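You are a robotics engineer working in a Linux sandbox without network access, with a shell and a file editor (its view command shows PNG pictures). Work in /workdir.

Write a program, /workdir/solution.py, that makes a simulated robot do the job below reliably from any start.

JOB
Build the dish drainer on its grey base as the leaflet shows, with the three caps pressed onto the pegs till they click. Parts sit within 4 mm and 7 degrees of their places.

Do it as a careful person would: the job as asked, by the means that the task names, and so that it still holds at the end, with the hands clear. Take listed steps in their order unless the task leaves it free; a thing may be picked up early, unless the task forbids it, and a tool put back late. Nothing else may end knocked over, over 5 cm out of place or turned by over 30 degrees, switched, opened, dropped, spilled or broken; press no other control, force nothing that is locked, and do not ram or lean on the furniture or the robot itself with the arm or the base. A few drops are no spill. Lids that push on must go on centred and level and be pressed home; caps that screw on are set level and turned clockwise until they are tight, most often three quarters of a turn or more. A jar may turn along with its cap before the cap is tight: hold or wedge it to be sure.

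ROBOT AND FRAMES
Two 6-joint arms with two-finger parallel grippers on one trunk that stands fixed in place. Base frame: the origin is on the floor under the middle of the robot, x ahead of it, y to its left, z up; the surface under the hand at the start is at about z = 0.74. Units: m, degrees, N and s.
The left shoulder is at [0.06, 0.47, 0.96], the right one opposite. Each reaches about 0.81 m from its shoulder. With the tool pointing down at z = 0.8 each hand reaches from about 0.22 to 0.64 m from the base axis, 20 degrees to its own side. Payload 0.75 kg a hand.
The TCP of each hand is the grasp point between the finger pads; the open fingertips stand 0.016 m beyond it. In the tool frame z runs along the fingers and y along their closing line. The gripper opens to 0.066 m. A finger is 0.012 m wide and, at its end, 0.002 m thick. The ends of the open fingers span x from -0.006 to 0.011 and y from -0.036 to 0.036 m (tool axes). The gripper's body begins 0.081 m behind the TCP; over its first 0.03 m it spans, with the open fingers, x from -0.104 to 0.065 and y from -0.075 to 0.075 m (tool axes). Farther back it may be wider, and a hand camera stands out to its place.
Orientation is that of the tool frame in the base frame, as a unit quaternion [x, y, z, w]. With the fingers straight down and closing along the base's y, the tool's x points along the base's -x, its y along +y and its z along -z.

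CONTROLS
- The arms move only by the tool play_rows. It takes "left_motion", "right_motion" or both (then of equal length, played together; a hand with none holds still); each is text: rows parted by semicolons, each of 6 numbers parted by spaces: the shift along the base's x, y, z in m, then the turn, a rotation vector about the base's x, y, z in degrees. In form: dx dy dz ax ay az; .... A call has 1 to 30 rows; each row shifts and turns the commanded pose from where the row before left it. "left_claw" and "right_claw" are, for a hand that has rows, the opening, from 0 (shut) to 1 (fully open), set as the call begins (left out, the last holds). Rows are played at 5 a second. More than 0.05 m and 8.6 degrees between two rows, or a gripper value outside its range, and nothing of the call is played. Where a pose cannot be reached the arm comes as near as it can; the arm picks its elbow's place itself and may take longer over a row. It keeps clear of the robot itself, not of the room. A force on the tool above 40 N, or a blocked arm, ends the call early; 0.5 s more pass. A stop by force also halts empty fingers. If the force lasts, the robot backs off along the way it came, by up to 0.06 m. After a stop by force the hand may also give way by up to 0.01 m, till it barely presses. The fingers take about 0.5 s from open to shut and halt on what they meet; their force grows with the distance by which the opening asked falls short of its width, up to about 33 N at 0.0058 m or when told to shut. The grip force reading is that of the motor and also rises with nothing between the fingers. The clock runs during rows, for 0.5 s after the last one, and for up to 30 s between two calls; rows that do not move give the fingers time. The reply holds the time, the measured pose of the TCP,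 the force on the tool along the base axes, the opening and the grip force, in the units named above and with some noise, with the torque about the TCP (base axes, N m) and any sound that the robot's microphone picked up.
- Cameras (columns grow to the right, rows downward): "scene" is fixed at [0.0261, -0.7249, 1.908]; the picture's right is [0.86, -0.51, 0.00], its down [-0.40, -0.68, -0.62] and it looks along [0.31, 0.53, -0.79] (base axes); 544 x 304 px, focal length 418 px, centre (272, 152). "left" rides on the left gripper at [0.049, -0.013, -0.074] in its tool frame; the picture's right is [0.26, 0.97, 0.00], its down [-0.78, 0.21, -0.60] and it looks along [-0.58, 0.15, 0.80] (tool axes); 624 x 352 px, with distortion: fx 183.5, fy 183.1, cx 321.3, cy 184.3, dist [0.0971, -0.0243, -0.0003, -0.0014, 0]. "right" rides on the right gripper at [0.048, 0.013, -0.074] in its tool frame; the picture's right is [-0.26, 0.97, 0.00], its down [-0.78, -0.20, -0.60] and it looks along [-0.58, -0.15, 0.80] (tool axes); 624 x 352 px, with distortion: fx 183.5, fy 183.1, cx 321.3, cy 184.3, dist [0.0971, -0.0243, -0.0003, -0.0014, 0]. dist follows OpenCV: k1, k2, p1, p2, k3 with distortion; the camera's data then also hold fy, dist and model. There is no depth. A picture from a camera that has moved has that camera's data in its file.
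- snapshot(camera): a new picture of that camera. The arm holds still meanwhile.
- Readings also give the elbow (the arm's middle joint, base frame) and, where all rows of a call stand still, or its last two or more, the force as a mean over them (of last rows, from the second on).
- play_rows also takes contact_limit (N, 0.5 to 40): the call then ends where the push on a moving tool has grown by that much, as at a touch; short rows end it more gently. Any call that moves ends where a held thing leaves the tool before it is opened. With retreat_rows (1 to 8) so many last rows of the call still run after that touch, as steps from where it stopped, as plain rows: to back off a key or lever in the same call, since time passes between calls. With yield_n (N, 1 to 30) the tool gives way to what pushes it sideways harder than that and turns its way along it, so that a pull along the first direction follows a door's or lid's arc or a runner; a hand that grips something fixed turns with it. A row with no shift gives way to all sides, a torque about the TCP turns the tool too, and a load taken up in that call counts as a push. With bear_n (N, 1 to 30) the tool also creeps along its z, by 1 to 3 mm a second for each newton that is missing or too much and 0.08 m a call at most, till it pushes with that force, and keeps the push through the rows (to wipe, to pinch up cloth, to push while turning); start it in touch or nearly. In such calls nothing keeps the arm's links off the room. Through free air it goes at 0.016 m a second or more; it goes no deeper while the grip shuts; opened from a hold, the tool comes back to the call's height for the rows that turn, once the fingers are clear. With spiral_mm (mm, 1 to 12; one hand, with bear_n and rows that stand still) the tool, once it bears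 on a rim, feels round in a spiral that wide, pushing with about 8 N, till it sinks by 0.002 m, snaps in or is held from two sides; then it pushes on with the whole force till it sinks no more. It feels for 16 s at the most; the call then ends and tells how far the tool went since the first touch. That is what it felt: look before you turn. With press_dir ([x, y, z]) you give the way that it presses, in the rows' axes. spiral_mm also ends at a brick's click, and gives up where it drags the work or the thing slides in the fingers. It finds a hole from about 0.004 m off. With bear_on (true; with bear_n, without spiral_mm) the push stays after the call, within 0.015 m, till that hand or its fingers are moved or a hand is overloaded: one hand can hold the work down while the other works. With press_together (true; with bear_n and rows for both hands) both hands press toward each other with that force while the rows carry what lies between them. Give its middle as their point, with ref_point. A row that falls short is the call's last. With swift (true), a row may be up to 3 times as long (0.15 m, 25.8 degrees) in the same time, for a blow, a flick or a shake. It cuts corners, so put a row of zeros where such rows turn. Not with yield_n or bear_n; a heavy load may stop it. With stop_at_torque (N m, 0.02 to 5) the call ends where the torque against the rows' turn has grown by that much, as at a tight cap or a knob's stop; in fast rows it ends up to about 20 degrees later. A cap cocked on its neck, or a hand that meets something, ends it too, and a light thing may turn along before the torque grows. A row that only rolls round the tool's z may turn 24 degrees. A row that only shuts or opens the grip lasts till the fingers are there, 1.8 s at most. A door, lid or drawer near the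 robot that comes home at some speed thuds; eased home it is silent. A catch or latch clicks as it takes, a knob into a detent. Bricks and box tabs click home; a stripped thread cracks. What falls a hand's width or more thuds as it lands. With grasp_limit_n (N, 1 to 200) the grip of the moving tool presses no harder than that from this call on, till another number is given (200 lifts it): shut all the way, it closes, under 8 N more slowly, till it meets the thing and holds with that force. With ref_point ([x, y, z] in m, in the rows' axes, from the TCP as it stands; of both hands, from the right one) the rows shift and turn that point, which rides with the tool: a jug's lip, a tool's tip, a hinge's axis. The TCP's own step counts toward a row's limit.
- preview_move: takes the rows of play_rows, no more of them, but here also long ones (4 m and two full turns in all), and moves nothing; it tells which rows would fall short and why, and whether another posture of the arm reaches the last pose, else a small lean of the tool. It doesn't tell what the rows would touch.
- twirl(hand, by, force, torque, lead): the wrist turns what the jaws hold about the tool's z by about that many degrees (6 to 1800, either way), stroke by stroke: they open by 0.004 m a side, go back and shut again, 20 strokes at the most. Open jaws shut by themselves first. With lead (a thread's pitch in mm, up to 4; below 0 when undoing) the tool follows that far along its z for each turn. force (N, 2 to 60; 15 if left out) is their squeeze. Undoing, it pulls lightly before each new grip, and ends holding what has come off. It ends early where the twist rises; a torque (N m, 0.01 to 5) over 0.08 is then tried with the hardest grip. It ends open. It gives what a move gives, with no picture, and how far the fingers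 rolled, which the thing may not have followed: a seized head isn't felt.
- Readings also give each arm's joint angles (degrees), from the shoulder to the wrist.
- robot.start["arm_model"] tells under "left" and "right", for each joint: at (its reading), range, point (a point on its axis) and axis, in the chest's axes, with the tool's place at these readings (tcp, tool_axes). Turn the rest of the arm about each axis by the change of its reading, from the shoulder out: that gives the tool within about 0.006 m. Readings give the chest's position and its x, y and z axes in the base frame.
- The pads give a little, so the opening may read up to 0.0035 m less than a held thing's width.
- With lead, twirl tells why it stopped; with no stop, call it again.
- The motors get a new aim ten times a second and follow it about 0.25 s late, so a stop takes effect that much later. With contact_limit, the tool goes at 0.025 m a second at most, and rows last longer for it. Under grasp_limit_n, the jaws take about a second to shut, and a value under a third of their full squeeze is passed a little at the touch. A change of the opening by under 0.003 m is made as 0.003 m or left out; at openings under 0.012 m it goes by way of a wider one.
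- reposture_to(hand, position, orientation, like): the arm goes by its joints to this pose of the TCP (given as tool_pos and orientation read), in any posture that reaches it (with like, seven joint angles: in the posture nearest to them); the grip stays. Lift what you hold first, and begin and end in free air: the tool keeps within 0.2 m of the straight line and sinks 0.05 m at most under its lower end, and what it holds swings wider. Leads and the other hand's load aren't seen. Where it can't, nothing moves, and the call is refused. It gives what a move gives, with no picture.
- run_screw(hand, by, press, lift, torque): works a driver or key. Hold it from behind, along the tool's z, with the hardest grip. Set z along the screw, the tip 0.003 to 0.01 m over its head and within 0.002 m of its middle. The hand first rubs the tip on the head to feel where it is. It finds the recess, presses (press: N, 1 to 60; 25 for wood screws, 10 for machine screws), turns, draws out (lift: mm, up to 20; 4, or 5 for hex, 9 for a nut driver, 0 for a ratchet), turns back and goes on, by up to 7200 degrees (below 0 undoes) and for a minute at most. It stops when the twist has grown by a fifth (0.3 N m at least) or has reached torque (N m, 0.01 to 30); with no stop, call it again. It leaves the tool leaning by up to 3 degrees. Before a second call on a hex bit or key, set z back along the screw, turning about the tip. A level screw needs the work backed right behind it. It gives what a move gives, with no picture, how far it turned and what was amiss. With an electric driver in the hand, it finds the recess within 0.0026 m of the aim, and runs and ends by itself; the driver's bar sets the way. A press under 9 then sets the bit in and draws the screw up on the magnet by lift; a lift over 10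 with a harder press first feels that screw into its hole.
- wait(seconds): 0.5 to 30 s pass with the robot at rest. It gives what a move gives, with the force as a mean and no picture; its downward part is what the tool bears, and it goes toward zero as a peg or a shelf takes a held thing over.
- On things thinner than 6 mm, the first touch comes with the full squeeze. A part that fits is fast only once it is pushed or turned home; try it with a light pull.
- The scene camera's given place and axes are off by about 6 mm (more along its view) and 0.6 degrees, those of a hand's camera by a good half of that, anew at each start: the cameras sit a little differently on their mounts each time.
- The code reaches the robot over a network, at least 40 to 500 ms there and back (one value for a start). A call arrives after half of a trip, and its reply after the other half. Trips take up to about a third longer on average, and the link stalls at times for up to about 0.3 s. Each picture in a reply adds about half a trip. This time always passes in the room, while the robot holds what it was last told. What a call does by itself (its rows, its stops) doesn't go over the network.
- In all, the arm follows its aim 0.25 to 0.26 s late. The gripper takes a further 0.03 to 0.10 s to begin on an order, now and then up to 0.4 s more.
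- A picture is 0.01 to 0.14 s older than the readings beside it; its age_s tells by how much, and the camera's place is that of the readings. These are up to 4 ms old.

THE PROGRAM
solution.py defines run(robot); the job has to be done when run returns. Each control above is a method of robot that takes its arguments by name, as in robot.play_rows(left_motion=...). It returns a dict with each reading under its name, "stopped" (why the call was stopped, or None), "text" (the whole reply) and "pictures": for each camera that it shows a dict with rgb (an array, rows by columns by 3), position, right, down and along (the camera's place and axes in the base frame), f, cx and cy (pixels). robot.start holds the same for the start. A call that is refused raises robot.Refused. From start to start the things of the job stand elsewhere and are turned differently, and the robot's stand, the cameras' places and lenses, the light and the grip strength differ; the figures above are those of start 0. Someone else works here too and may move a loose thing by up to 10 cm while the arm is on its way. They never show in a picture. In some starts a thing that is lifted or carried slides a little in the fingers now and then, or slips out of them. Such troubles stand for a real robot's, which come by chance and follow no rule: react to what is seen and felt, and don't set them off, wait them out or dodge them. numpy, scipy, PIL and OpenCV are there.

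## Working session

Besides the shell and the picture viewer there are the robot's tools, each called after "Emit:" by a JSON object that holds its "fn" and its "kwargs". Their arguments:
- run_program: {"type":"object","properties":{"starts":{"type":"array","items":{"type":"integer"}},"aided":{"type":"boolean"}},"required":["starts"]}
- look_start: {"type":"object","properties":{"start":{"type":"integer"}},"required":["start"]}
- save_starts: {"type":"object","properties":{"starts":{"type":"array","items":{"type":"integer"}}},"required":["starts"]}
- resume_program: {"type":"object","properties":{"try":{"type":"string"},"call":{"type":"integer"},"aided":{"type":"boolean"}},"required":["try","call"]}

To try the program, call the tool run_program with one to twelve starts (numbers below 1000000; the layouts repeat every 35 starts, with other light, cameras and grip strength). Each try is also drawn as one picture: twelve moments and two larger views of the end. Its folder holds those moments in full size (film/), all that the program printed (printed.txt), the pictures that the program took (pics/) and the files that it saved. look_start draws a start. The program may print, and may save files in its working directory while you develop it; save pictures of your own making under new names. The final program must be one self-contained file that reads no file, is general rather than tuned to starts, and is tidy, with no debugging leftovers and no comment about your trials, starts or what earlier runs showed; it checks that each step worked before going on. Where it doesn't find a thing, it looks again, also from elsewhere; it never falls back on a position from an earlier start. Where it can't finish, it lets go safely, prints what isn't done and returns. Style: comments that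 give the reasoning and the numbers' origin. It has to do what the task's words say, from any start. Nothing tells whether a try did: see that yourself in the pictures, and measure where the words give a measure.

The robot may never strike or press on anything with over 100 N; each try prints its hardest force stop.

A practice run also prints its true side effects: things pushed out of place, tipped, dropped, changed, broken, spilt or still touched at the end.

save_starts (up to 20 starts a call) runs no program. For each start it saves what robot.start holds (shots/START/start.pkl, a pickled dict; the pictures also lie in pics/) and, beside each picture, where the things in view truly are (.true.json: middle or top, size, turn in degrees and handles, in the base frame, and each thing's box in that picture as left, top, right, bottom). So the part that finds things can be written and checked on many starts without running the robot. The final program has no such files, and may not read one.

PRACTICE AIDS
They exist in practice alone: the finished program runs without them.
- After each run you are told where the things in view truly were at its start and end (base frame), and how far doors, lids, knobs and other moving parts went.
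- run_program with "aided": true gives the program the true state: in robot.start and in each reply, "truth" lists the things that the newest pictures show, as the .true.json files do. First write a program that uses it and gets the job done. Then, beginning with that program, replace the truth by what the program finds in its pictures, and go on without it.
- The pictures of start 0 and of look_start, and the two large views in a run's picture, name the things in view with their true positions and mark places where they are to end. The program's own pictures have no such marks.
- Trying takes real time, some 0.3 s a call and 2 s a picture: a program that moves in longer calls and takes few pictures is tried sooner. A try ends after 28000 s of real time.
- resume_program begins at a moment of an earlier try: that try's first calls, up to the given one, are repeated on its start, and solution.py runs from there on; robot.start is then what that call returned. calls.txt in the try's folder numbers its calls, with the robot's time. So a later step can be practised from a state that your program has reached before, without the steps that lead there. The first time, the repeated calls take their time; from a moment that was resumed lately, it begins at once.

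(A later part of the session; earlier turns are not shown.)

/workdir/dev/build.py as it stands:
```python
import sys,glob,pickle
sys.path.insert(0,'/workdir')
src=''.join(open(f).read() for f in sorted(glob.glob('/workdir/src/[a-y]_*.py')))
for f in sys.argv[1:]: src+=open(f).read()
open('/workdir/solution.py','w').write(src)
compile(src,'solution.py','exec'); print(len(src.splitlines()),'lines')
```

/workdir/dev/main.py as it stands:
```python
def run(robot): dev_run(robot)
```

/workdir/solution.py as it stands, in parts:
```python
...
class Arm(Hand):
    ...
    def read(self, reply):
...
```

```bash
cd /workdir; sed -n 150,300p src/f_world.py; sed -n 66,84p src/a_geom.py; sed -n 40,125p src/d_fit.py
```

```text
            if other is not hand and np.linalg.norm(seen_from[:3, 3]) < 0.55:
                picture.hide(fingers(round(other.gap / MM)) + PALM, seen_from, 4)
        rays = picture.coarse_rays() @ C[:3, :3].T
        x, y, _ = (C[:3, 3] + rays * ((TABLE_Z - C[2, 3]) / np.minimum(rays[:, 2:], -1e-3))).T
        bare = (np.abs(x - 0.52) < 0.24) & (np.abs(y) < 0.6)
        bare[bare] = np.isinf(cast(self.bodies, C[:3, 3], rays[bare])[0])
        picture.classify(picture.full_size(bare) > 0, hand.whites)

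    def render(self, picture, shrink=0.0):
        """Depth, material and body for every second pixel."""
        self.pose_hands(picture)
        C = picture.hand.camera.world()
        return cast(self.bodies + self.scenery, C[:3, 3], picture.coarse_rays() @ C[:3, :3].T, shrink)

    def support(self, picture):
        """For each body, how many pixels it should fill and which share of them has its colour."""
        bodies, (_, material, which) = self.bodies, self.render(picture, 1.5 * MM)
        pixels, coloured = np.zeros((2, len(bodies)))
        for kind, like in picture.like.items():
            m = (material == kind) & picture.free[::2, ::2].ravel()
            black = (picture.light < -1.3) & (kind in (GREY, WALNUT))    # dark things show no hue in deep shade
            pixels += 4 * np.bincount(which[m], minlength=len(bodies))
            coloured += 4 * np.bincount(which[m], ((like > 0.3) | black)[::2, ::2].ravel()[m], len(bodies))
        self.pose_hands()
        return {body: (n, k / max(n, 1)) for body, n, k in zip(bodies, pixels, coloured)}

    def rows(self, outline):
        """How far each edge point moves along its normal with each of the unknowns."""
        hands = list(self.hands.values())
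        columns = {**self.index, **{hand.tool: len(self.index) + i for i, hand in enumerate(hands)}}
        J = outline.jacobian(columns)
        for hand in hands:
            of_tool = J[:, 6 * columns[hand.tool]:6 * columns[hand.tool] + 6]
            if of_tool.any():
                for node, M in hand.sensitivity(outline.picture.angles[hand.name]).items():
                    J[:, self.block(node)] += of_tool @ M
        return J[:, :len(self.P)]

    def outline(self, picture, bodies):
        self.pose_hands(picture)
        outline = Outline(picture, picture.hand.camera, bodies, self.bodies)
        outline.locate()
        return outline

    def blur(self, J, P=None):
        """How unsure each point's place is, in pixels."""
        return np.sqrt(np.maximum(((J @ (self.P if P is None else P)) * J).sum(1), 0))

    def doubt(self, body, points, covariance=None):
        """How unsure these points of the body are across its axis, against its parent."""
        P = self.P[self.block(body), self.block(body)] if covariance is None else covariance
        return max(np.sqrt(np.trace(A @ P @ A.T) / 2) for point in points for A in [adjoint(shift(*-np.array(point)))[:2]])

    def agreement(self, picture, body):
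        """Edge points speak for the body's pose where they lie within some 0.7 px of a clear edge, else against it."""
        outline = self.outline(picture, [body])
        if len(outline.P) < 3:
            return 0.0
        outline.match(2)
        near = np.exp(-(outline.offset / 0.7) ** 2) * np.minimum(outline.strength / 0.3, 1)
        return (outline.weight * ~outline.creases()) @ (near - 0.25)

    def foresee(self, picture, body, T):
        """The covariance that a held body would be left with after a picture like this one from the tool pose T."""
        picture.hand.tool.T = T
        outline = Outline(picture, picture.hand.camera, [body], self.bodies)
        outline.locate()
        J = outline.jacobian({body: 0})
        self.pose_hands()
        P = self.P[self.block(body), self.block(body)]
        return np.linalg.solve(np.eye(6) + P @ J.T @ (J * (2 * outline.weight * ~outline.creases())[:, None]), P)

    def scan(self, pictures, bodies):
        """Where the expectation is too vague for the nearest edge to be the right one: tries many poses
        within it against all edges near by, and draws the next ones round the best."""
        views = []
        for picture in pictures:
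            o = self.outline(picture, bodies)
            if len(o.P) > 5:
                J = self.rows(o)
                s, score, _ = o.evidence(np.clip(3 * self.blur(J).max(), 3, 45))
                views.append((J, s[0], score * (o.weight * ~o.creases())[:, None]))
        if not views:
            return np.zeros(len(self.P))
        values, vectors = np.linalg.eigh(self.P)
        root = vectors * np.sqrt(np.maximum(values, 0))
        _, reach, ways = np.linalg.svd(np.vstack([v[0] for v in views]) @ root, full_matrices=False)
        basis = root @ ways[:8].T
        scale = reach[0] / np.sqrt(sum(len(v[0]) for v in views))
        random, mean, spread = np.random.default_rng(0), np.zeros(basis.shape[1]), np.eye(basis.shape[1])
        for width in np.geomspace(max(scale / 4, 0.7), 0.7, 5):
            z = random.multivariate_normal(mean, spread, 1200)
            z[0] = mean
            total = -0.15 * (z ** 2).sum(1)
            for J, first, score in views:
                wide = ndimage.gaussian_filter1d(ndimage.maximum_filter1d(score, int(2 * width) | 1, axis=1), width, axis=1)
                at = np.rint(2 * (z @ (J @ basis).T - first)).astype(int)
                total += np.pad(wide, ((0, 0), (1, 1)))[np.arange(len(J)), np.clip(at + 1, 0, wide.shape[1] + 1)].sum(1)
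            best = z[np.argsort(-total)[:40]]
            mean = best[0]
            spread = (best - mean).T @ (best - mean) / len(best) + 1e-6 * np.eye(len(mean))
        return basis @ mean

    def fit(self, pictures, bodies, scan=False, guess=None):
        """Takes the bodies' edges in. Returns for each body how much of it shows, and which share of that fits."""
        if not bodies:
            return {}
        saved, eye = self.save(), np.eye(len(self.P))
        x = self.scan(pictures, bodies) if scan else np.zeros(len(eye)) if guess is None else guess
        self.shift_from(saved, x)
        H, outlines, widest = np.zeros_like(eye), [], 6.0 if scan or guess is not None else 14.0
        for narrowing in range(6):
            outlines = [o for o in (self.outline(p, bodies) for p in pictures) if len(o.P) > 2]
            for o in outlines:
                self.pose_hands(o.picture)
                o.reach = np.clip(3 * self.blur(self.rows(o)) + 1.5, 2, max(widest, 2))
                o.match(o.reach)
            for iteration in range(3):
                H, g = np.zeros_like(eye), np.zeros(len(eye))
                for o in outlines:
                    self.pose_hands(o.picture)
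                    o.locate()
                    J, e, c = self.rows(o), o.residual(), np.maximum(o.reach / (2 + 1.5 * iteration), 0.45)
                    w = o.strength * o.weight / (c * (1 + (e / c) ** 2)) ** 2
                    w *= np.where(o.creases(), 0.15 * (o.reach < 3), 1)
                    H += J.T @ (J * w[:, None])
                    g += J.T @ (w * e)
                x = np.linalg.solve(eye + self.P @ H, self.P @ (g + H @ x))
                self.shift_from(saved, x)
            widest = 0.55 * max((np.percentile(o.reach, 90) for o in outlines), default=0)
            if widest < 1.2 and narrowing:
                break
        self.P = np.linalg.solve(eye + self.P @ H, self.P)
        self.P = (self.P + self.P.T) / 2
        shown, fitting = np.zeros((2, len(bodies)))
        for o in outlines:
            self.pose_hands(o.picture)
            o.locate()
            weight = o.weight * ~o.creases()
            shown += np.bincount(o.owner, weight, len(bodies))
            fitting += np.bincount(o.owner, weight * (np.abs(o.residual()) < 0.9) * (o.strength > 0.12), len(bodies))
        self.outlines = outlines  #dev
        self.pose_hands()
        return {body: (n, k / max(n, 1e-6)) for body, n, k in zip(bodies, shown, fitting)}

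    def refit(self, pictures, before, spreads):
        """Fits everything anew to all these pictures at once, from what was known of the hands 'before' them.
        That outvotes an early mistake, which would stay in a fit picture by picture."""
        guess, self.P = np.zeros(len(self.P)), before[1].copy()
        for node in self.index:
            if node in self.bodies:
    return np.asarray(points, float) @ T[:3, :3].T + T[:3, 3]


def unit(v):
    return v / (np.linalg.norm(v, axis=-1, keepdims=True) + 1e-12)


def wrap(angle, period=2 * np.pi):
    return (angle + period / 2) % period - period / 2


def heading(angle):
    return np.stack([np.cos(angle), np.sin(angle), 0.0 * angle], -1)


def pointing(yaw=0.0, tilt=0.0, roll=0.0):
    """A tool that points down with its camera at the back. 'tilt' swings its tips forward about their closing
    line, 'roll' swings them to the left, and 'yaw' then turns it all about the upright. In degrees."""
    return rot(UP * yaw * DEG) @ rot([roll * DEG, 0, 0]) @ rot([0, -tilt * DEG, 0]) @ np.diag([-1.0, 1, -1])
    for i, body in enumerate(bodies):
        T = body.world()
        d, m = body.shape.cast((eye - T[:3, 3]) @ T[:3, :3], rays @ T[:3, :3], shrink)
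        first = d < depth
        depth[first], material[first], which[first] = d[first], m[first], i
    return depth, material, which


class Outline:
    """The edge points of some bodies that a camera should see, and the materials on both their sides."""

    def __init__(self, picture, camera, bodies, blockers, spacing=3.0):
        self.picture, self.camera, self.bodies = picture, camera, list(bodies)
        C = camera.world()
        eye, rows = C[:3, 3], []
        for i, body in enumerate(self.bodies):
            T = inv(C) @ body.world()
            P, D, kind, step, group = body.shape.contour(inv(T)[:3, 3])
            uv, inside = picture.project(apply(T, P))
            tangent = (picture.project(apply(T, P + D * 1e-4))[0] - uv) * 1e4
            length = np.linalg.norm(tangent, axis=1) * step
            stride = np.clip(spacing / (length + 1e-6), 1, 12).astype(int)
            picked = np.arange(len(P)) % np.where(kind == HOLE, np.minimum(stride, 2), stride) == 0
            keep = inside & picked & (length > 0.15)
            rows.append((P[keep], D[keep], kind[keep], group[keep], np.full(keep.sum(), i), uv[keep],
                         unit(tangent[keep]), apply(body.world(), P[keep]), D[keep] @ body.world()[:3, :3].T,
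                         np.minimum(length * stride / spacing, 2)[keep]))
        P, D, kind, group, owner, uv, tangent, X, along, share = (np.concatenate(c) for c in zip(*rows))
        keep = picture.free[tuple(np.rint(uv[:, ::-1]).astype(int).T)]
        keep[keep] = cast(blockers, eye, X[keep] - eye, shrink=0.3 * MM)[0] > 1
        k = np.flatnonzero(keep)
        normal = np.c_[-tangent[k, 1], tangent[k, 0]]
        own = (X[k] - eye) @ C[:3, 2]
        across = WIRE_R * unit(np.cross(X[k] - eye, along[k]))
        half = np.abs(((picture.project(apply(inv(C), X[k] + across))[0] - uv[k]) * normal).sum(1)) * (kind[k] == WIRE)
        offsets = np.array([-2.5, -0.4, 0.4, 2.5])[:, None] + np.array([-1, -1, 1, 1])[:, None] * 1.15 * half
        rays = picture.rays((uv[k] + offsets[..., None] * normal).reshape(-1, 2)) @ C[:3, :3].T
        depth, material, which = (a.reshape(4, -1) for a in cast(blockers, eye, rays))
        itself = which == np.array([blockers.index(body) for body in self.bodies])[owner[k]]
        # An edge right beside another one would be confused with it, and steel vanishes before the wood it mirrors.
        clean = (material[0] == material[1]) & (material[2] == material[3])
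        clean &= ((depth > own - 0.012) | itself & (material[0] != material[3])).all(0) | (kind[k] == RIDGE)
        steel = (material == STEEL).any(0) | (kind[k] == WIRE)
        clean &= ~(steel & np.isin(material, (PINE, WALNUT)).any(0)) & ~((kind[k] == WIRE) & (material == STEEL).any(0))
        k = k[clean]
        self.P, self.D, self.kind, self.group, self.owner, self.share = (a[k] for a in (P, D, kind, group, owner, share))
        self.sides, self.range, self.half = material[[0, 3]][:, clean], own[clean], half[clean]
        # The points of one edge share its error of some 0.15 px, against 0.4 px of their own,
        # so a long edge counts for no more than seven points.
        _, edge = np.unique(self.owner * 1000 + self.group, return_inverse=True)
        self.weight = self.share / (1 + np.bincount(edge, self.share)[edge] / 7)

    def locate(self):
        """Pixels and normals at the present poses."""
        C = inv(self.camera.world())
        self.X, self.Xc, Dc = np.zeros((3, len(self.P), 3))
        for i, body in enumerate(self.bodies):
            m = self.owner == i
            T = body.world()
            self.X[m], Dc[m] = apply(T, self.P[m]), self.D[m] @ (C @ T)[:3, :3].T
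        self.Xc = apply(C, self.X)
        self.uv, self.inside = self.picture.project(self.Xc)
        tangent = unit(self.picture.project(self.Xc + Dc * 1e-4)[0] - self.uv)
        self.normal = np.c_[-tangent[:, 1], tangent[:, 0]]

    def jacobian(self, index):
        """How far each point moves along its normal (px) with a twist of each node in 'index'."""
        slope = np.stack([((self.picture.project(self.Xc + e * 1e-5)[0] - self.uv) * self.normal).sum(1) * 1e5
                          for e in np.eye(3)], 1) @ self.camera.world()[:3, :3].T
        J = np.zeros((len(self.P), 6 * len(index)))
        everything = np.ones(len(J), bool)
        terms = [(node, everything, -1) for node in self.camera.chain()]
        terms += [(node, self.owner == i, 1) for i, body in enumerate(self.bodies) for node in body.chain()]
        for node, m, sign in terms:
            if node in index and m.any():
                T = node.world()
                g, lever = slope[m] @ T[:3, :3], (self.X[m] - T[:3, 3]) @ T[:3, :3]
                J[m, 6 * index[node]:6 * index[node] + 6] += sign * np.c_[g, np.cross(lever, g)]
        return J

    def evidence(self, reach):
        """Along each normal, in half pixels out to 'reach': the offsets, the strength of an edge of the
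        expected sort there, and the plain strength, whose peak gives the exact place."""
        picture, pad = self.picture, 6 + int(2 * self.half.max())
        s = np.arange(-2 * int(np.ceil(reach)) - pad, 2 * int(np.ceil(reach)) + pad + 1) / 2
        tangent = np.c_[self.normal[:, 1], -self.normal[:, 0]] * np.where(self.kind == HOLE, 0.3, 1.0)[:, None]
```

```bash
cd /workdir; grep -n "arccos\|arcsin\|np.sqrt\|np.log" solution.py | cut -c1-170; awk '{printf "%s:%s:%s ", $1,$2,substr($4,1,1)} END{print ""}' runs/053_start197/calls.txt | tr ' ' '\n' | sed -n 300,480p | tr '\n' ' '
```

```text
167:                across = np.sqrt(1 - c * c) * np.cross(axis, unit(away))
204:    root = np.sqrt(np.maximum(disc, 0))
407:        log = np.log(self.smooth + 6)
563:        plain = np.sqrt((step ** 2).mean(2))
662:    a, d = np.linalg.norm(UPPER_ARM), np.sqrt(x * x + y * y + z * z)
663:    at_shoulder = np.arccos(np.clip((a * a + d * d - FOREARM ** 2) / (2 * a * d), -1, 1))
664:    at_elbow = np.arccos(np.clip((d * d - a * a - FOREARM ** 2) / (2 * a * FOREARM), -1, 1))
672:    bend = np.arccos(np.clip(R[..., 0, 0], -1, 1)) * np.where(other, -1, 1)
748:        self.world.loosen(self.slack, self.SLACK * np.sqrt(1 - keep ** 2), keep)
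792:        return np.sqrt(np.diag(self.P)[self.block(node)])
877:        return np.sqrt(np.maximum(((J @ (self.P if P is None else P)) * J).sum(1), 0))
882:        return max(np.sqrt(np.trace(A @ P @ A.T) / 2) for point in points for A in [adjoint(shift(*-np.array(point)))[:2]])
916:        root = vectors * np.sqrt(np.maximum(values, 0))
919:        scale = reach[0] / np.sqrt(sum(len(v[0]) for v in views))
1154:            over = np.hypot(*w[:2]) - np.sqrt(max((REACH + stretch) ** 2 - w[2] ** 2, 0.01))
1451:            levers = np.sqrt((skin ** 2).sum(1).mean() - (skin ** 2).mean(0))
1590:    lean = np.arccos(np.clip(-T[..., 2, 2], -1, 1)) / DEG
2411:        off = 0.06 * np.sqrt(self.sweeps) * heading(2.4 * self.sweeps + 0.8)[:2]
2705:            wander = np.sqrt(max(attempt - 2, 0))
300:535.9:p 301:536.9:p 302:538.5:p 303:540.0:p 304:541.3:p 305:541.6:s 306:543.1:p 307:544.7:p 308:546.3:p 309:546.5:s 310:548.6:p 311:552.4:p 312:553.5:p 313:553.8:s 314:555.4:p 315:555.7:s 316:557.3:p 317:557.5:s 318:559.5:p 319:561.7:p 320:562.0:s 321:563.9:p 322:568.0:p 323:569.2:p 324:569.5:s 325:570.9:p 326:571.2:s 327:573.4:p 328:574.4:p 329:576.0:p 330:577.6:p 331:577.8:s 332:579.6:p 333:585.8:p 334:586.1:s 335:587.7:p 336:588.0:s 337:589.6:p 338:589.9:s 339:591.4:p 340:592.4:p 341:593.3:p 342:594.9:p 343:597.1:p 344:597.3:s 345:599.7:p 346:601.3:p 347:602.9:p 348:604.0:p 349:607.6:p 350:607.9:s 351:610.5:p 352:610.8:s 353:613.4:p 354:613.7:s 355:616.4:p 356:616.7:s 357:625.4:p 358:625.7:s 359:627.5:p 360:628.5:p 361:629.5:p 362:629.8:s 363:631.4:p 364:632.4:p 365:632.6:s 366:634.2:p 367:635.1:p 368:636.1:p 369:637.1:p 370:638.8:p 371:641.0:p 372:641.3:s 373:643.3:p 374:648.8:p 375:649.9:p 376:650.2:s 377:652.0:p 378:652.3:s 379:653.8:p 380:654.1:s 381:655.6:p 382:656.6:p 383:656.9:s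 384:658.5:p 385:659.4:p 386:660.4:p 387:661.4:p 388:662.4:p 389:663.3:p 390:664.3:p 391:665.3:p 392:666.2:p 393:667.2:p 394:668.2:p 395:670.0:p 396:671.4:p 397:672.8:p 398:674.4:p 399:676.0:p 400:676.2:s 401:678.7:p 402:680.9:p 403:682.1:p 404:683.3:p 405:684.7:p 406:684.9:s 407:687.0:p 408:689.4:p 409:690.7:p 410:691.9:p 411:693.2:p 412:693.5:s 413:695.9:p 414:697.1:p 415:697.4:s 416:699.1:p 417:699.4:s 418:701.0:p 419:701.3:s 420:703.0:p 421:703.9:p 422:704.2:s 423:705.8:p 424:706.8:p 425:707.7:p 426:708.7:p 427:709.7:p 428:710.7:p 429:711.6:p 430:712.6:p 431:713.6:p 432:714.6:p 433:715.6:p 434:717.2:p 435:718.8:p 436:720.2:p 437:721.5:p 438:722.9:p 439:723.2:s 440:725.3:p 441:727.4:p 442:728.6:p 443:729.8:p 444:731.3:p 445:731.5:s 446:733.9:p 447:736.3:p 448:737.6:p 449:738.8:p 450:740.2:p 451:740.4:s 452:742.9:p 453:744.1:p 454:744.4:s 455:746.1:p 456:746.4:s 457:748.0:p 458:749.2:p 459:749.4:s 460:751.0:p 461:752.0:p 462:753.7:p 463:755.1:p 464:756.1:p 465:757.3:p 466:759.9:p 467:760.2:s 468:765.3:p 469:765.6:s 470:767.4:p 471:767.6:s 472:769.1:p 473:770.1:p 474:771.1:p 475:772.1:p 476:773.2:p 477:774.2:p 478:775.1:p 479:776.2:p 480:777.1:p 
```

```bash
cd /workdir; python3 - <<'E'
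import tokenize,ast,re
src=open('solution.py').read()
out=[]
for t in tokenize.generate_tokens(open('solution.py').readline):
    if t.type==tokenize.COMMENT and not t.string.startswith('# ---'): out.append((t.start[0],t.string))
    elif t.type==tokenize.STRING and t.string.startswith('"""'): out.append((t.start[0],' '.join(t.string.split())))
for n,s in out:
    if n<1850: print(n,s)
E
```

```text
1 """Builds the dish drainer: bearers, rails, hoops, pegs, caps and cup, in the leaflet's order. The parts fit within a millimetre, while the arms' readings are off by several and their joints are soft. So the program keeps one estimate of all the parts and of both arms' errors, and improves it with every picture from the hands' cameras by fitting the parts' edges. Each pick and each seating is steered by that estimate and then looked at. What is not where it should be is searched for, and the job goes on from what is found. """
26 # Poses are 4 x 4 matrices; a twist is (shift, rotation vector).
49 """A level pose."""
82 """A tool that points down with its camera at the back. 'tilt' swings its tips forward about their closing line, 'roll' swings them to the left, and 'yaw' then turns it all about the upright. In degrees."""
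88 # The parts. Each has its origin in the middle of its underside, z up and x
89 # along its length. The sizes were measured in close pictures of the parts.
96 """Solids that hide what lies behind them, and the edges that show in a picture."""
109 """Points and tangents, counter-clockwise about the axis."""
136 # What the hand has to stay clear of, as balls: points on the boxes' edges, and the rods.
148 """Some sixty points all over the main material, 1 mm deep."""
157 """Edge points with tangent, kind, spacing and the number of their edge. Rods add their two outlines, but wires their middle line: a wire mirrors its surroundings, and only both edges together tell it."""
179 """Where each ray first meets the shape, in ray lengths, and the material there."""
212 """A floor with four walls, and the ridges round the pockets that take the bearers' ends."""
220 # its foot and its corners are rounded
232 """A bar with notches cut across its top or its underside; all in mm."""
253 """Holes and pin stand along the top's middle line; all in mm."""
263 """A wire with round ends, bent twice, and a sleeve on its top."""
278 """Two cylinders, each as radius and height of its top in mm. The edge between them is that of the wider one. Caps and the cup have a socket underneath."""
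290 # either sort, as long as its holes have not been made out
298 # an A3 sheet with its stand behind it
302 """A convex solid whose corners are given in mm."""
309 # The finger on the tool's +y side at an opening of zero: the blade, and the bulge and root behind it.
310 # Triangulated from how its edges move in the hand's picture as the gripper opens.
315 # The three straight edges near its tip that show against the background, with the finger on their left.
318 # The box that the task gives round the gripper's body. The body itself is a cross, as the other hand's camera
319 # shows: the fingers' rail, the small camera on its stalk, the large housing opposite, and the trunk up to the wrist.
333 # Pictures
336 """Rises from 0 at 'zero' to 1 at 'one'."""
341 """A picture with its lens, and for each material a map of how much a pixel looks like it."""
355 """Pixels of points in the camera's frame, and which of them lie in the picture."""
358 # the lens polynomial folds back beyond the corners
367 """The same for a grid of points, ready for cv2.remap, and without what the fingers hide."""
373 """Directions in the camera's frame, with z = 1."""
380 """The rays of every second pixel."""
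392 """Marks what the hulls cover; 'camera' is the camera's pose in their frame."""
404 """Colours are taken as logarithms against the bare table's, which removes light, shade and cast. The camera's balance changes with what it sees; where too little of the table shows, the fingers tell it."""
423 # the cup pales toward its outline
424 # All the table that shows may lie in the hand's shadow.
433 # Fitting models to pictures
436 """A pose under a parent node (None: the base frame), with the shape of a part or none."""
460 """Six numbers in the place of a pose."""
467 """Depth, material and number of the body that each ray (base frame) meets first."""
478 """The edge points of some bodies that a camera should see, and the materials on both their sides."""
508 # An edge right beside another one would be confused with it, and steel vanishes before the wood it mirrors.
516 # The points of one edge share its error of some 0.15 px, against 0.4 px of their own,
517 # so a long edge counts for no more than seven points.
522 """Pixels and normals at the present poses."""
535 """How far each point moves along its normal (px) with a twist of each node in 'index'."""
550 """Along each normal, in half pixels out to 'reach': the offsets, the strength of an edge of the expected sort there, and the plain strength, whose peak gives the exact place."""
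566 # Seen from above a ring runs so that its normal points outward, where the wood is lighter.
589 # shadows on the table are as grey as the tray, but lighter
598 # Strength levels off at a clear edge (some 8 grey levels a pixel), so that none outvotes the rest.
603 """Takes the best edge along each normal as the point's goal; 'reach' may differ by point."""
616 """Edges with one material on both sides: faint, and easily confused with the grain."""
624 # The arms' geometry, as the arm model in robot.start gives it. The six angles
625 # are: heading, shoulder, elbow, forearm roll, wrist bend and hand roll.
636 """The tool's pose, and a point on each joint's axis with that axis."""
648 """Shift of the TCP and turn of the tool, in base axes, for a turn of each joint."""
654 """From the shoulder to the wrist; T may be a stack of poses."""
659 """The angles with the elbow up; the arm is stretched toward what it cannot reach. The wrist may bend either way: the one is taken that leaves the forearm's roll nearest to that of 'near', or to zero."""
677 """Angles near q that fit the pose T: a pose is read finer (0.03 mm, 0.04 degrees) than they are (0.03 degrees)."""
685 # What is known: the poses of the parts and the errors of both arms, with one
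686 # covariance over all of them (an iterated Kalman filter on the edges seen).
692 """Six standard deviations, given in mm and degrees."""
697 """The uncertainty of a thing that is known to stand flat."""
702 """Takes a twist in the frame T to the frame of T's parent."""
708 """Where a hand truly is. The task puts it some millimetres and degrees off its readings; an offset for each joint and for the arm's base explains that to 0.5 mm and 0.08 degrees, and 'slack' holds the rest."""
730 """The true pose T as an arm without errors in base and slack would have to take it."""
737 """The tool's own twist for a change of the base, of the offsets and of the slack."""
744 """The slack holds for one neighbourhood: it fades over 0.15 m or 40 degrees."""
753 """'bodies' are the things whose place is known; 'scenery' only stands in the way of hands and eyes."""
768 """Adds uncertainty, along the node's own axes or those of the frame 'axes' (given in the node's frame)."""
776 """Starts the node afresh at T under 'parent'."""
785 """Takes the other end of a symmetric thing for its front."""
808 """Sets the hands as they stood for that picture, or as they stand now."""
813 """Makes a picture ready for use."""
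840 """Depth, material and body for every second pixel."""
846 """For each body, how many pixels it should fill and which share of them has its colour."""
851 # dark things show no hue in deep shade
858 """How far each edge point moves along its normal with each of the unknowns."""
876 """How unsure each point's place is, in pixels."""
880 """How unsure these points of the body are across its axis, against its parent."""
885 """Edge points speak for the body's pose where they lie within some 0.7 px of a clear edge, else against it."""
894 """The covariance that a held body would be left with after a picture like this one from the tool pose T."""
904 """Where the expectation is too vague for the nearest edge to be the right one: tries many poses within it against all edges near by, and draws the next ones round the best."""
935 """Takes the bodies' edges in. Returns for each body how much of it shows, and which share of that fits."""
976 """Fits everything anew to all these pictures at once, from what was known of the hands 'before' them. That outvotes an early mistake, which would stay in a fit picture by picture."""
989 """Finds the camera's place on the hand from the open fingers. In the mean of several pictures they stay sharp while the background blurs."""
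1003 """How much lighter it is just outside the finger than just inside."""
1010 # A millimetre is 2.5 px this close, so the search begins on a grid over three sigmas.
1038 # Driving an arm. Each joint is a spring with dry friction: its command has to
1039 # lead it by the sag under its load, plus a band of play toward where it goes.
1041 # turn of each joint per N m
1042 # shoulder to wrist; the straight arm's 0.606 leaves no room to steer
1044 # not worth a move: each is some 0.3 mm at the tool
1048 """A move ended early."""
1052 """What the links' weights (0.8, 0.7 and 0.8 kg explain the sag) do to the joints."""
1078 """The shoulder's friction grows with its load; the bands were measured in small steps to and fro."""
1083 """At the start and after a stop the command is not known exactly."""
1088 """Takes the command through these poses, in rows that stay under the limits of 0.05 m and 8.6 degrees."""
1109 """Takes the joints through these readings. In free air, what is left of the lead is learnt as bias. 'push' is a force and a torque that the tool is to exert at the end."""
1128 """Straight to the true pose T."""
1139 """The motors' aims come in steps of about 0.5 mm at the tool, so there is no coming nearer than that. The joints' friction reads as up to 8 N upward; more is a finger that stands on something."""
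1151 """T, leant as far as the wrist cannot bend, and drawn level toward the shoulder as far as it is out of reach."""
1163 """How far the tool points below the forearm's line. At zero the wrist flips over."""
1174 """Poses after A up to B. Lean and turn change apart, so that what is level at both ends stays level. The turn goes the way round that the hand's joint allows, and the wrist is kept from going straight."""
1189 """Straight up or down over T to the height z, in steps that begin and end short."""
1198 """Takes the command to the middle of the joints' play, where the tool neither pushes on nor creeps back."""
1212 # Finding things: the pictures are laid onto a level plane, where a part's
1213 # outline from above is tried at every place and heading.
1219 """A grid of cells between two corners."""
1227 """The mean of image(picture) at the height z, and whether each cell was seen. Near and steep views count most."""
1244 """The values of the cells under these points; 0 outside."""
1251 """A first fit of the arms' errors that needs no model: laid onto the table, all pictures have to show the same patches of pine, of grey and of things at all. They start up to 5 cm apart, so the patches are blurred at first."""
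1276 # Cells within some four blurs of each other count as one, which is sure to a quarter of a full step.
1290 """A part lying in the pose 'rest': its own colour's cells round their middle, and that middle."""
1294 # from so far off the rays are as good as parallel
1305 """The best poses of a part that lies like 'rest', with their scores: 1.5 where its colour fills the outline and no more, 0.5 in a wide patch of that colour. What known bodies explain counts for nothing."""
1316 # the tray and the holder show only between what stands in them
1335 """It stands behind the tray and leans back by 30 degrees. On its own plane, its print falls on the same places in all pictures."""
1345 """How well the pictures agree in the best stretch of the print's width, and the pose for that."""
1364 """The pictures that show most of the body."""
1378 """Which share of what should show of the bodies has their colour; each has a vote for each picture that shows it."""
1385 """How much darker than just beside them the pictures are where a part at T would show its holes."""
1401 """Where pictures show a part's colour that no known body explains (1), cannot tell (0) or show another (-1). From these a part is found that lies anyhow, as after a fall."""
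1416 """The mean clue for rows of points. 'blur' (px) lets a colour count from that far off."""
1428 """The likeliest places between two corners of the table, up to the drainer's height."""
1437 """Breeds poses that touch the place till the part's skin lies on its colour in all pictures. Returns the best with its mean clue."""
1457 # Planning: which hand takes a part how. Costs are squares of how far a hold
1458 # is from an easy one, each in the measure at which it begins to matter.
1461 """How a sort of part is handled. 'turns' is in how many headings it looks alike, 'entry' how deep it goes into its seat, and 'care' how much more than a pick its seating needs an arm that is not stretched. A fallen part has a Kind of its own, with the poses in which it lies on the table ('rest') and topples ('brink')."""
1471 # for the left hand and for the right
1475 """Across the bar with the tips 4 mm over its underside. Far off its middle its weight would turn it, and with much tilt the camera comes down on it. Right by the stand the hand has to lean sideways; the pads then roll the bar till it lies square in them."""
1486 """The sleeve is round, so the hand may roll about it. With little tilt and little roll the camera looks along the near leg and the fingers hide the far one. With much tilt the near foot is out of the picture, sooner on the side where the camera sits; the more roll, the farther that foot then swings aside unseen if the hoop turns."""
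1502 # A low grip leaves the foot less lever against the pads; from a steep one the foot is hidden.
1506 # A cap is lower than the fingertips are long, so it is taken by their last 13 mm.
1516 """The grasp in which the middle of the fingers' ends is that far beyond the point."""
1521 """A hand that takes a lying part leaning by some 45 degrees, stands it up by leaning as much the other way. One that is upside down is first laid on its side. 'height' is where on its axis it is taken."""
1530 """The sleeve lies 6 mm over the table, so the hand may lean by 20 degrees at most to take it."""
1537 """A bar that has rolled by quarter turns cannot be set upright with a finger under it. It is taken by the last 8 mm of the fingers, and set on an edge 5 degrees past its balance; any farther and the hand would touch the table."""
1545 # no finger goes into the middle notch
1560 """How a part in the pose X is handled."""
1566 # The leaflet's steps in their order, with the seats in the tray's frame: bearers on its floor, rails 15 mm deep
1567 # in their notches, hoops and pegs down in their holes, caps 12 mm over the pegs' tips, the cup on its pin.
1577 # The room that the hand has to have. Where that leaves no way, it may brush a thing and go nearer its joints' ends.
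1586 """The cost of tool poses; infinite out of reach, near a joint's end or near the straight wrist."""
1594 # holds within some 5 cm and 25 degrees of one that has failed are shunned
1603 """Bodies, given as shapes with their poses, together with the table and the robot's own stand."""
1611 """How near the hand comes to anything in these poses. 'load' is the hull of what it carries."""
1620 # Corners against faces. Heights are known better than places, hence the 4 mm to their credit.
1627 # The robot keeps the whole box round the gripper off its stand, by these limits (from preview_move),
1628 # and each arm's foot is about 0.1 m in radius.
1635 """The empty hand leaves a hold along its fingers for 25 mm, then upward."""
1645 """A pose of a part, and the cost of holding it there by arm, turn and grasp. Room is checked on demand."""
1655 """Whether the cheapest turn for this arm and grasp has been checked; if not, it is now."""
1675 """Its cost and its turn."""
1683 """The cheapest way to carry a part from site to site, in up to three legs by way of the relays. It is sought as if there were room everywhere, and anew whenever a hold on it turns out tight. Returns the cost and the legs, each as arm, grasp in the part's frame and number of the relay (None for the end)."""
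1714 # The things of this job, and how they are told in a set of pictures
1716 # all that the arms reach, with room for a bar's far end
1718 # the tray stands before the robot
1719 # of 2 for edges and colour; from afar a part printed on the leaflet may pass as likely
1721 # Where hoops and pegs stand in their holder; a hoop's holes are narrow, a peg can lean by 3 degrees.
1730 """The poses that leave a part's colour about where it is at T. A hoop's colour is that of its sleeve alone, a bar most likely lies on one of its faces, and a cap is nearly a ball."""
1738 # A sleeve on the table lies level; so short a thing tells its heading within some 10 degrees only.
1749 """A place for a part: its pose under a parent, how deep it goes in there, and the part that is in it."""
1756 """A seat follows the parts under it, which have some play in their own seats."""
1791 """The kinds of the empty seats, in the leaflet's order."""
1795 """The seats and slots for this sort of part, as far as what carries them is there."""
1804 """All that a part rests on. If it is in its place, so are they."""
1827 """The body is not where it was thought; that place is kept as where to look first."""
1833 """Tells from a part's pose whether it is home in a seat or slot, stands on the table or lies astray."""
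1841 # Of the headings in which the part looks alike it takes the seat's, since other seats follow it.
1844 # A seat leaves under 2 mm of play, and what stands on its rim is 7 mm higher at least; so a part that
1845 # is no higher than its seat is in it. One that others are seated on is there, however little of it shows.
1848 # a loose cap stands only 2 mm higher than a fast one
```

```bash
cd /workdir; cmp solution.py tmp/final_0622.py && python3 dev/build.py dev/harness.py dev/main.py
```

```text
3118 lines
```

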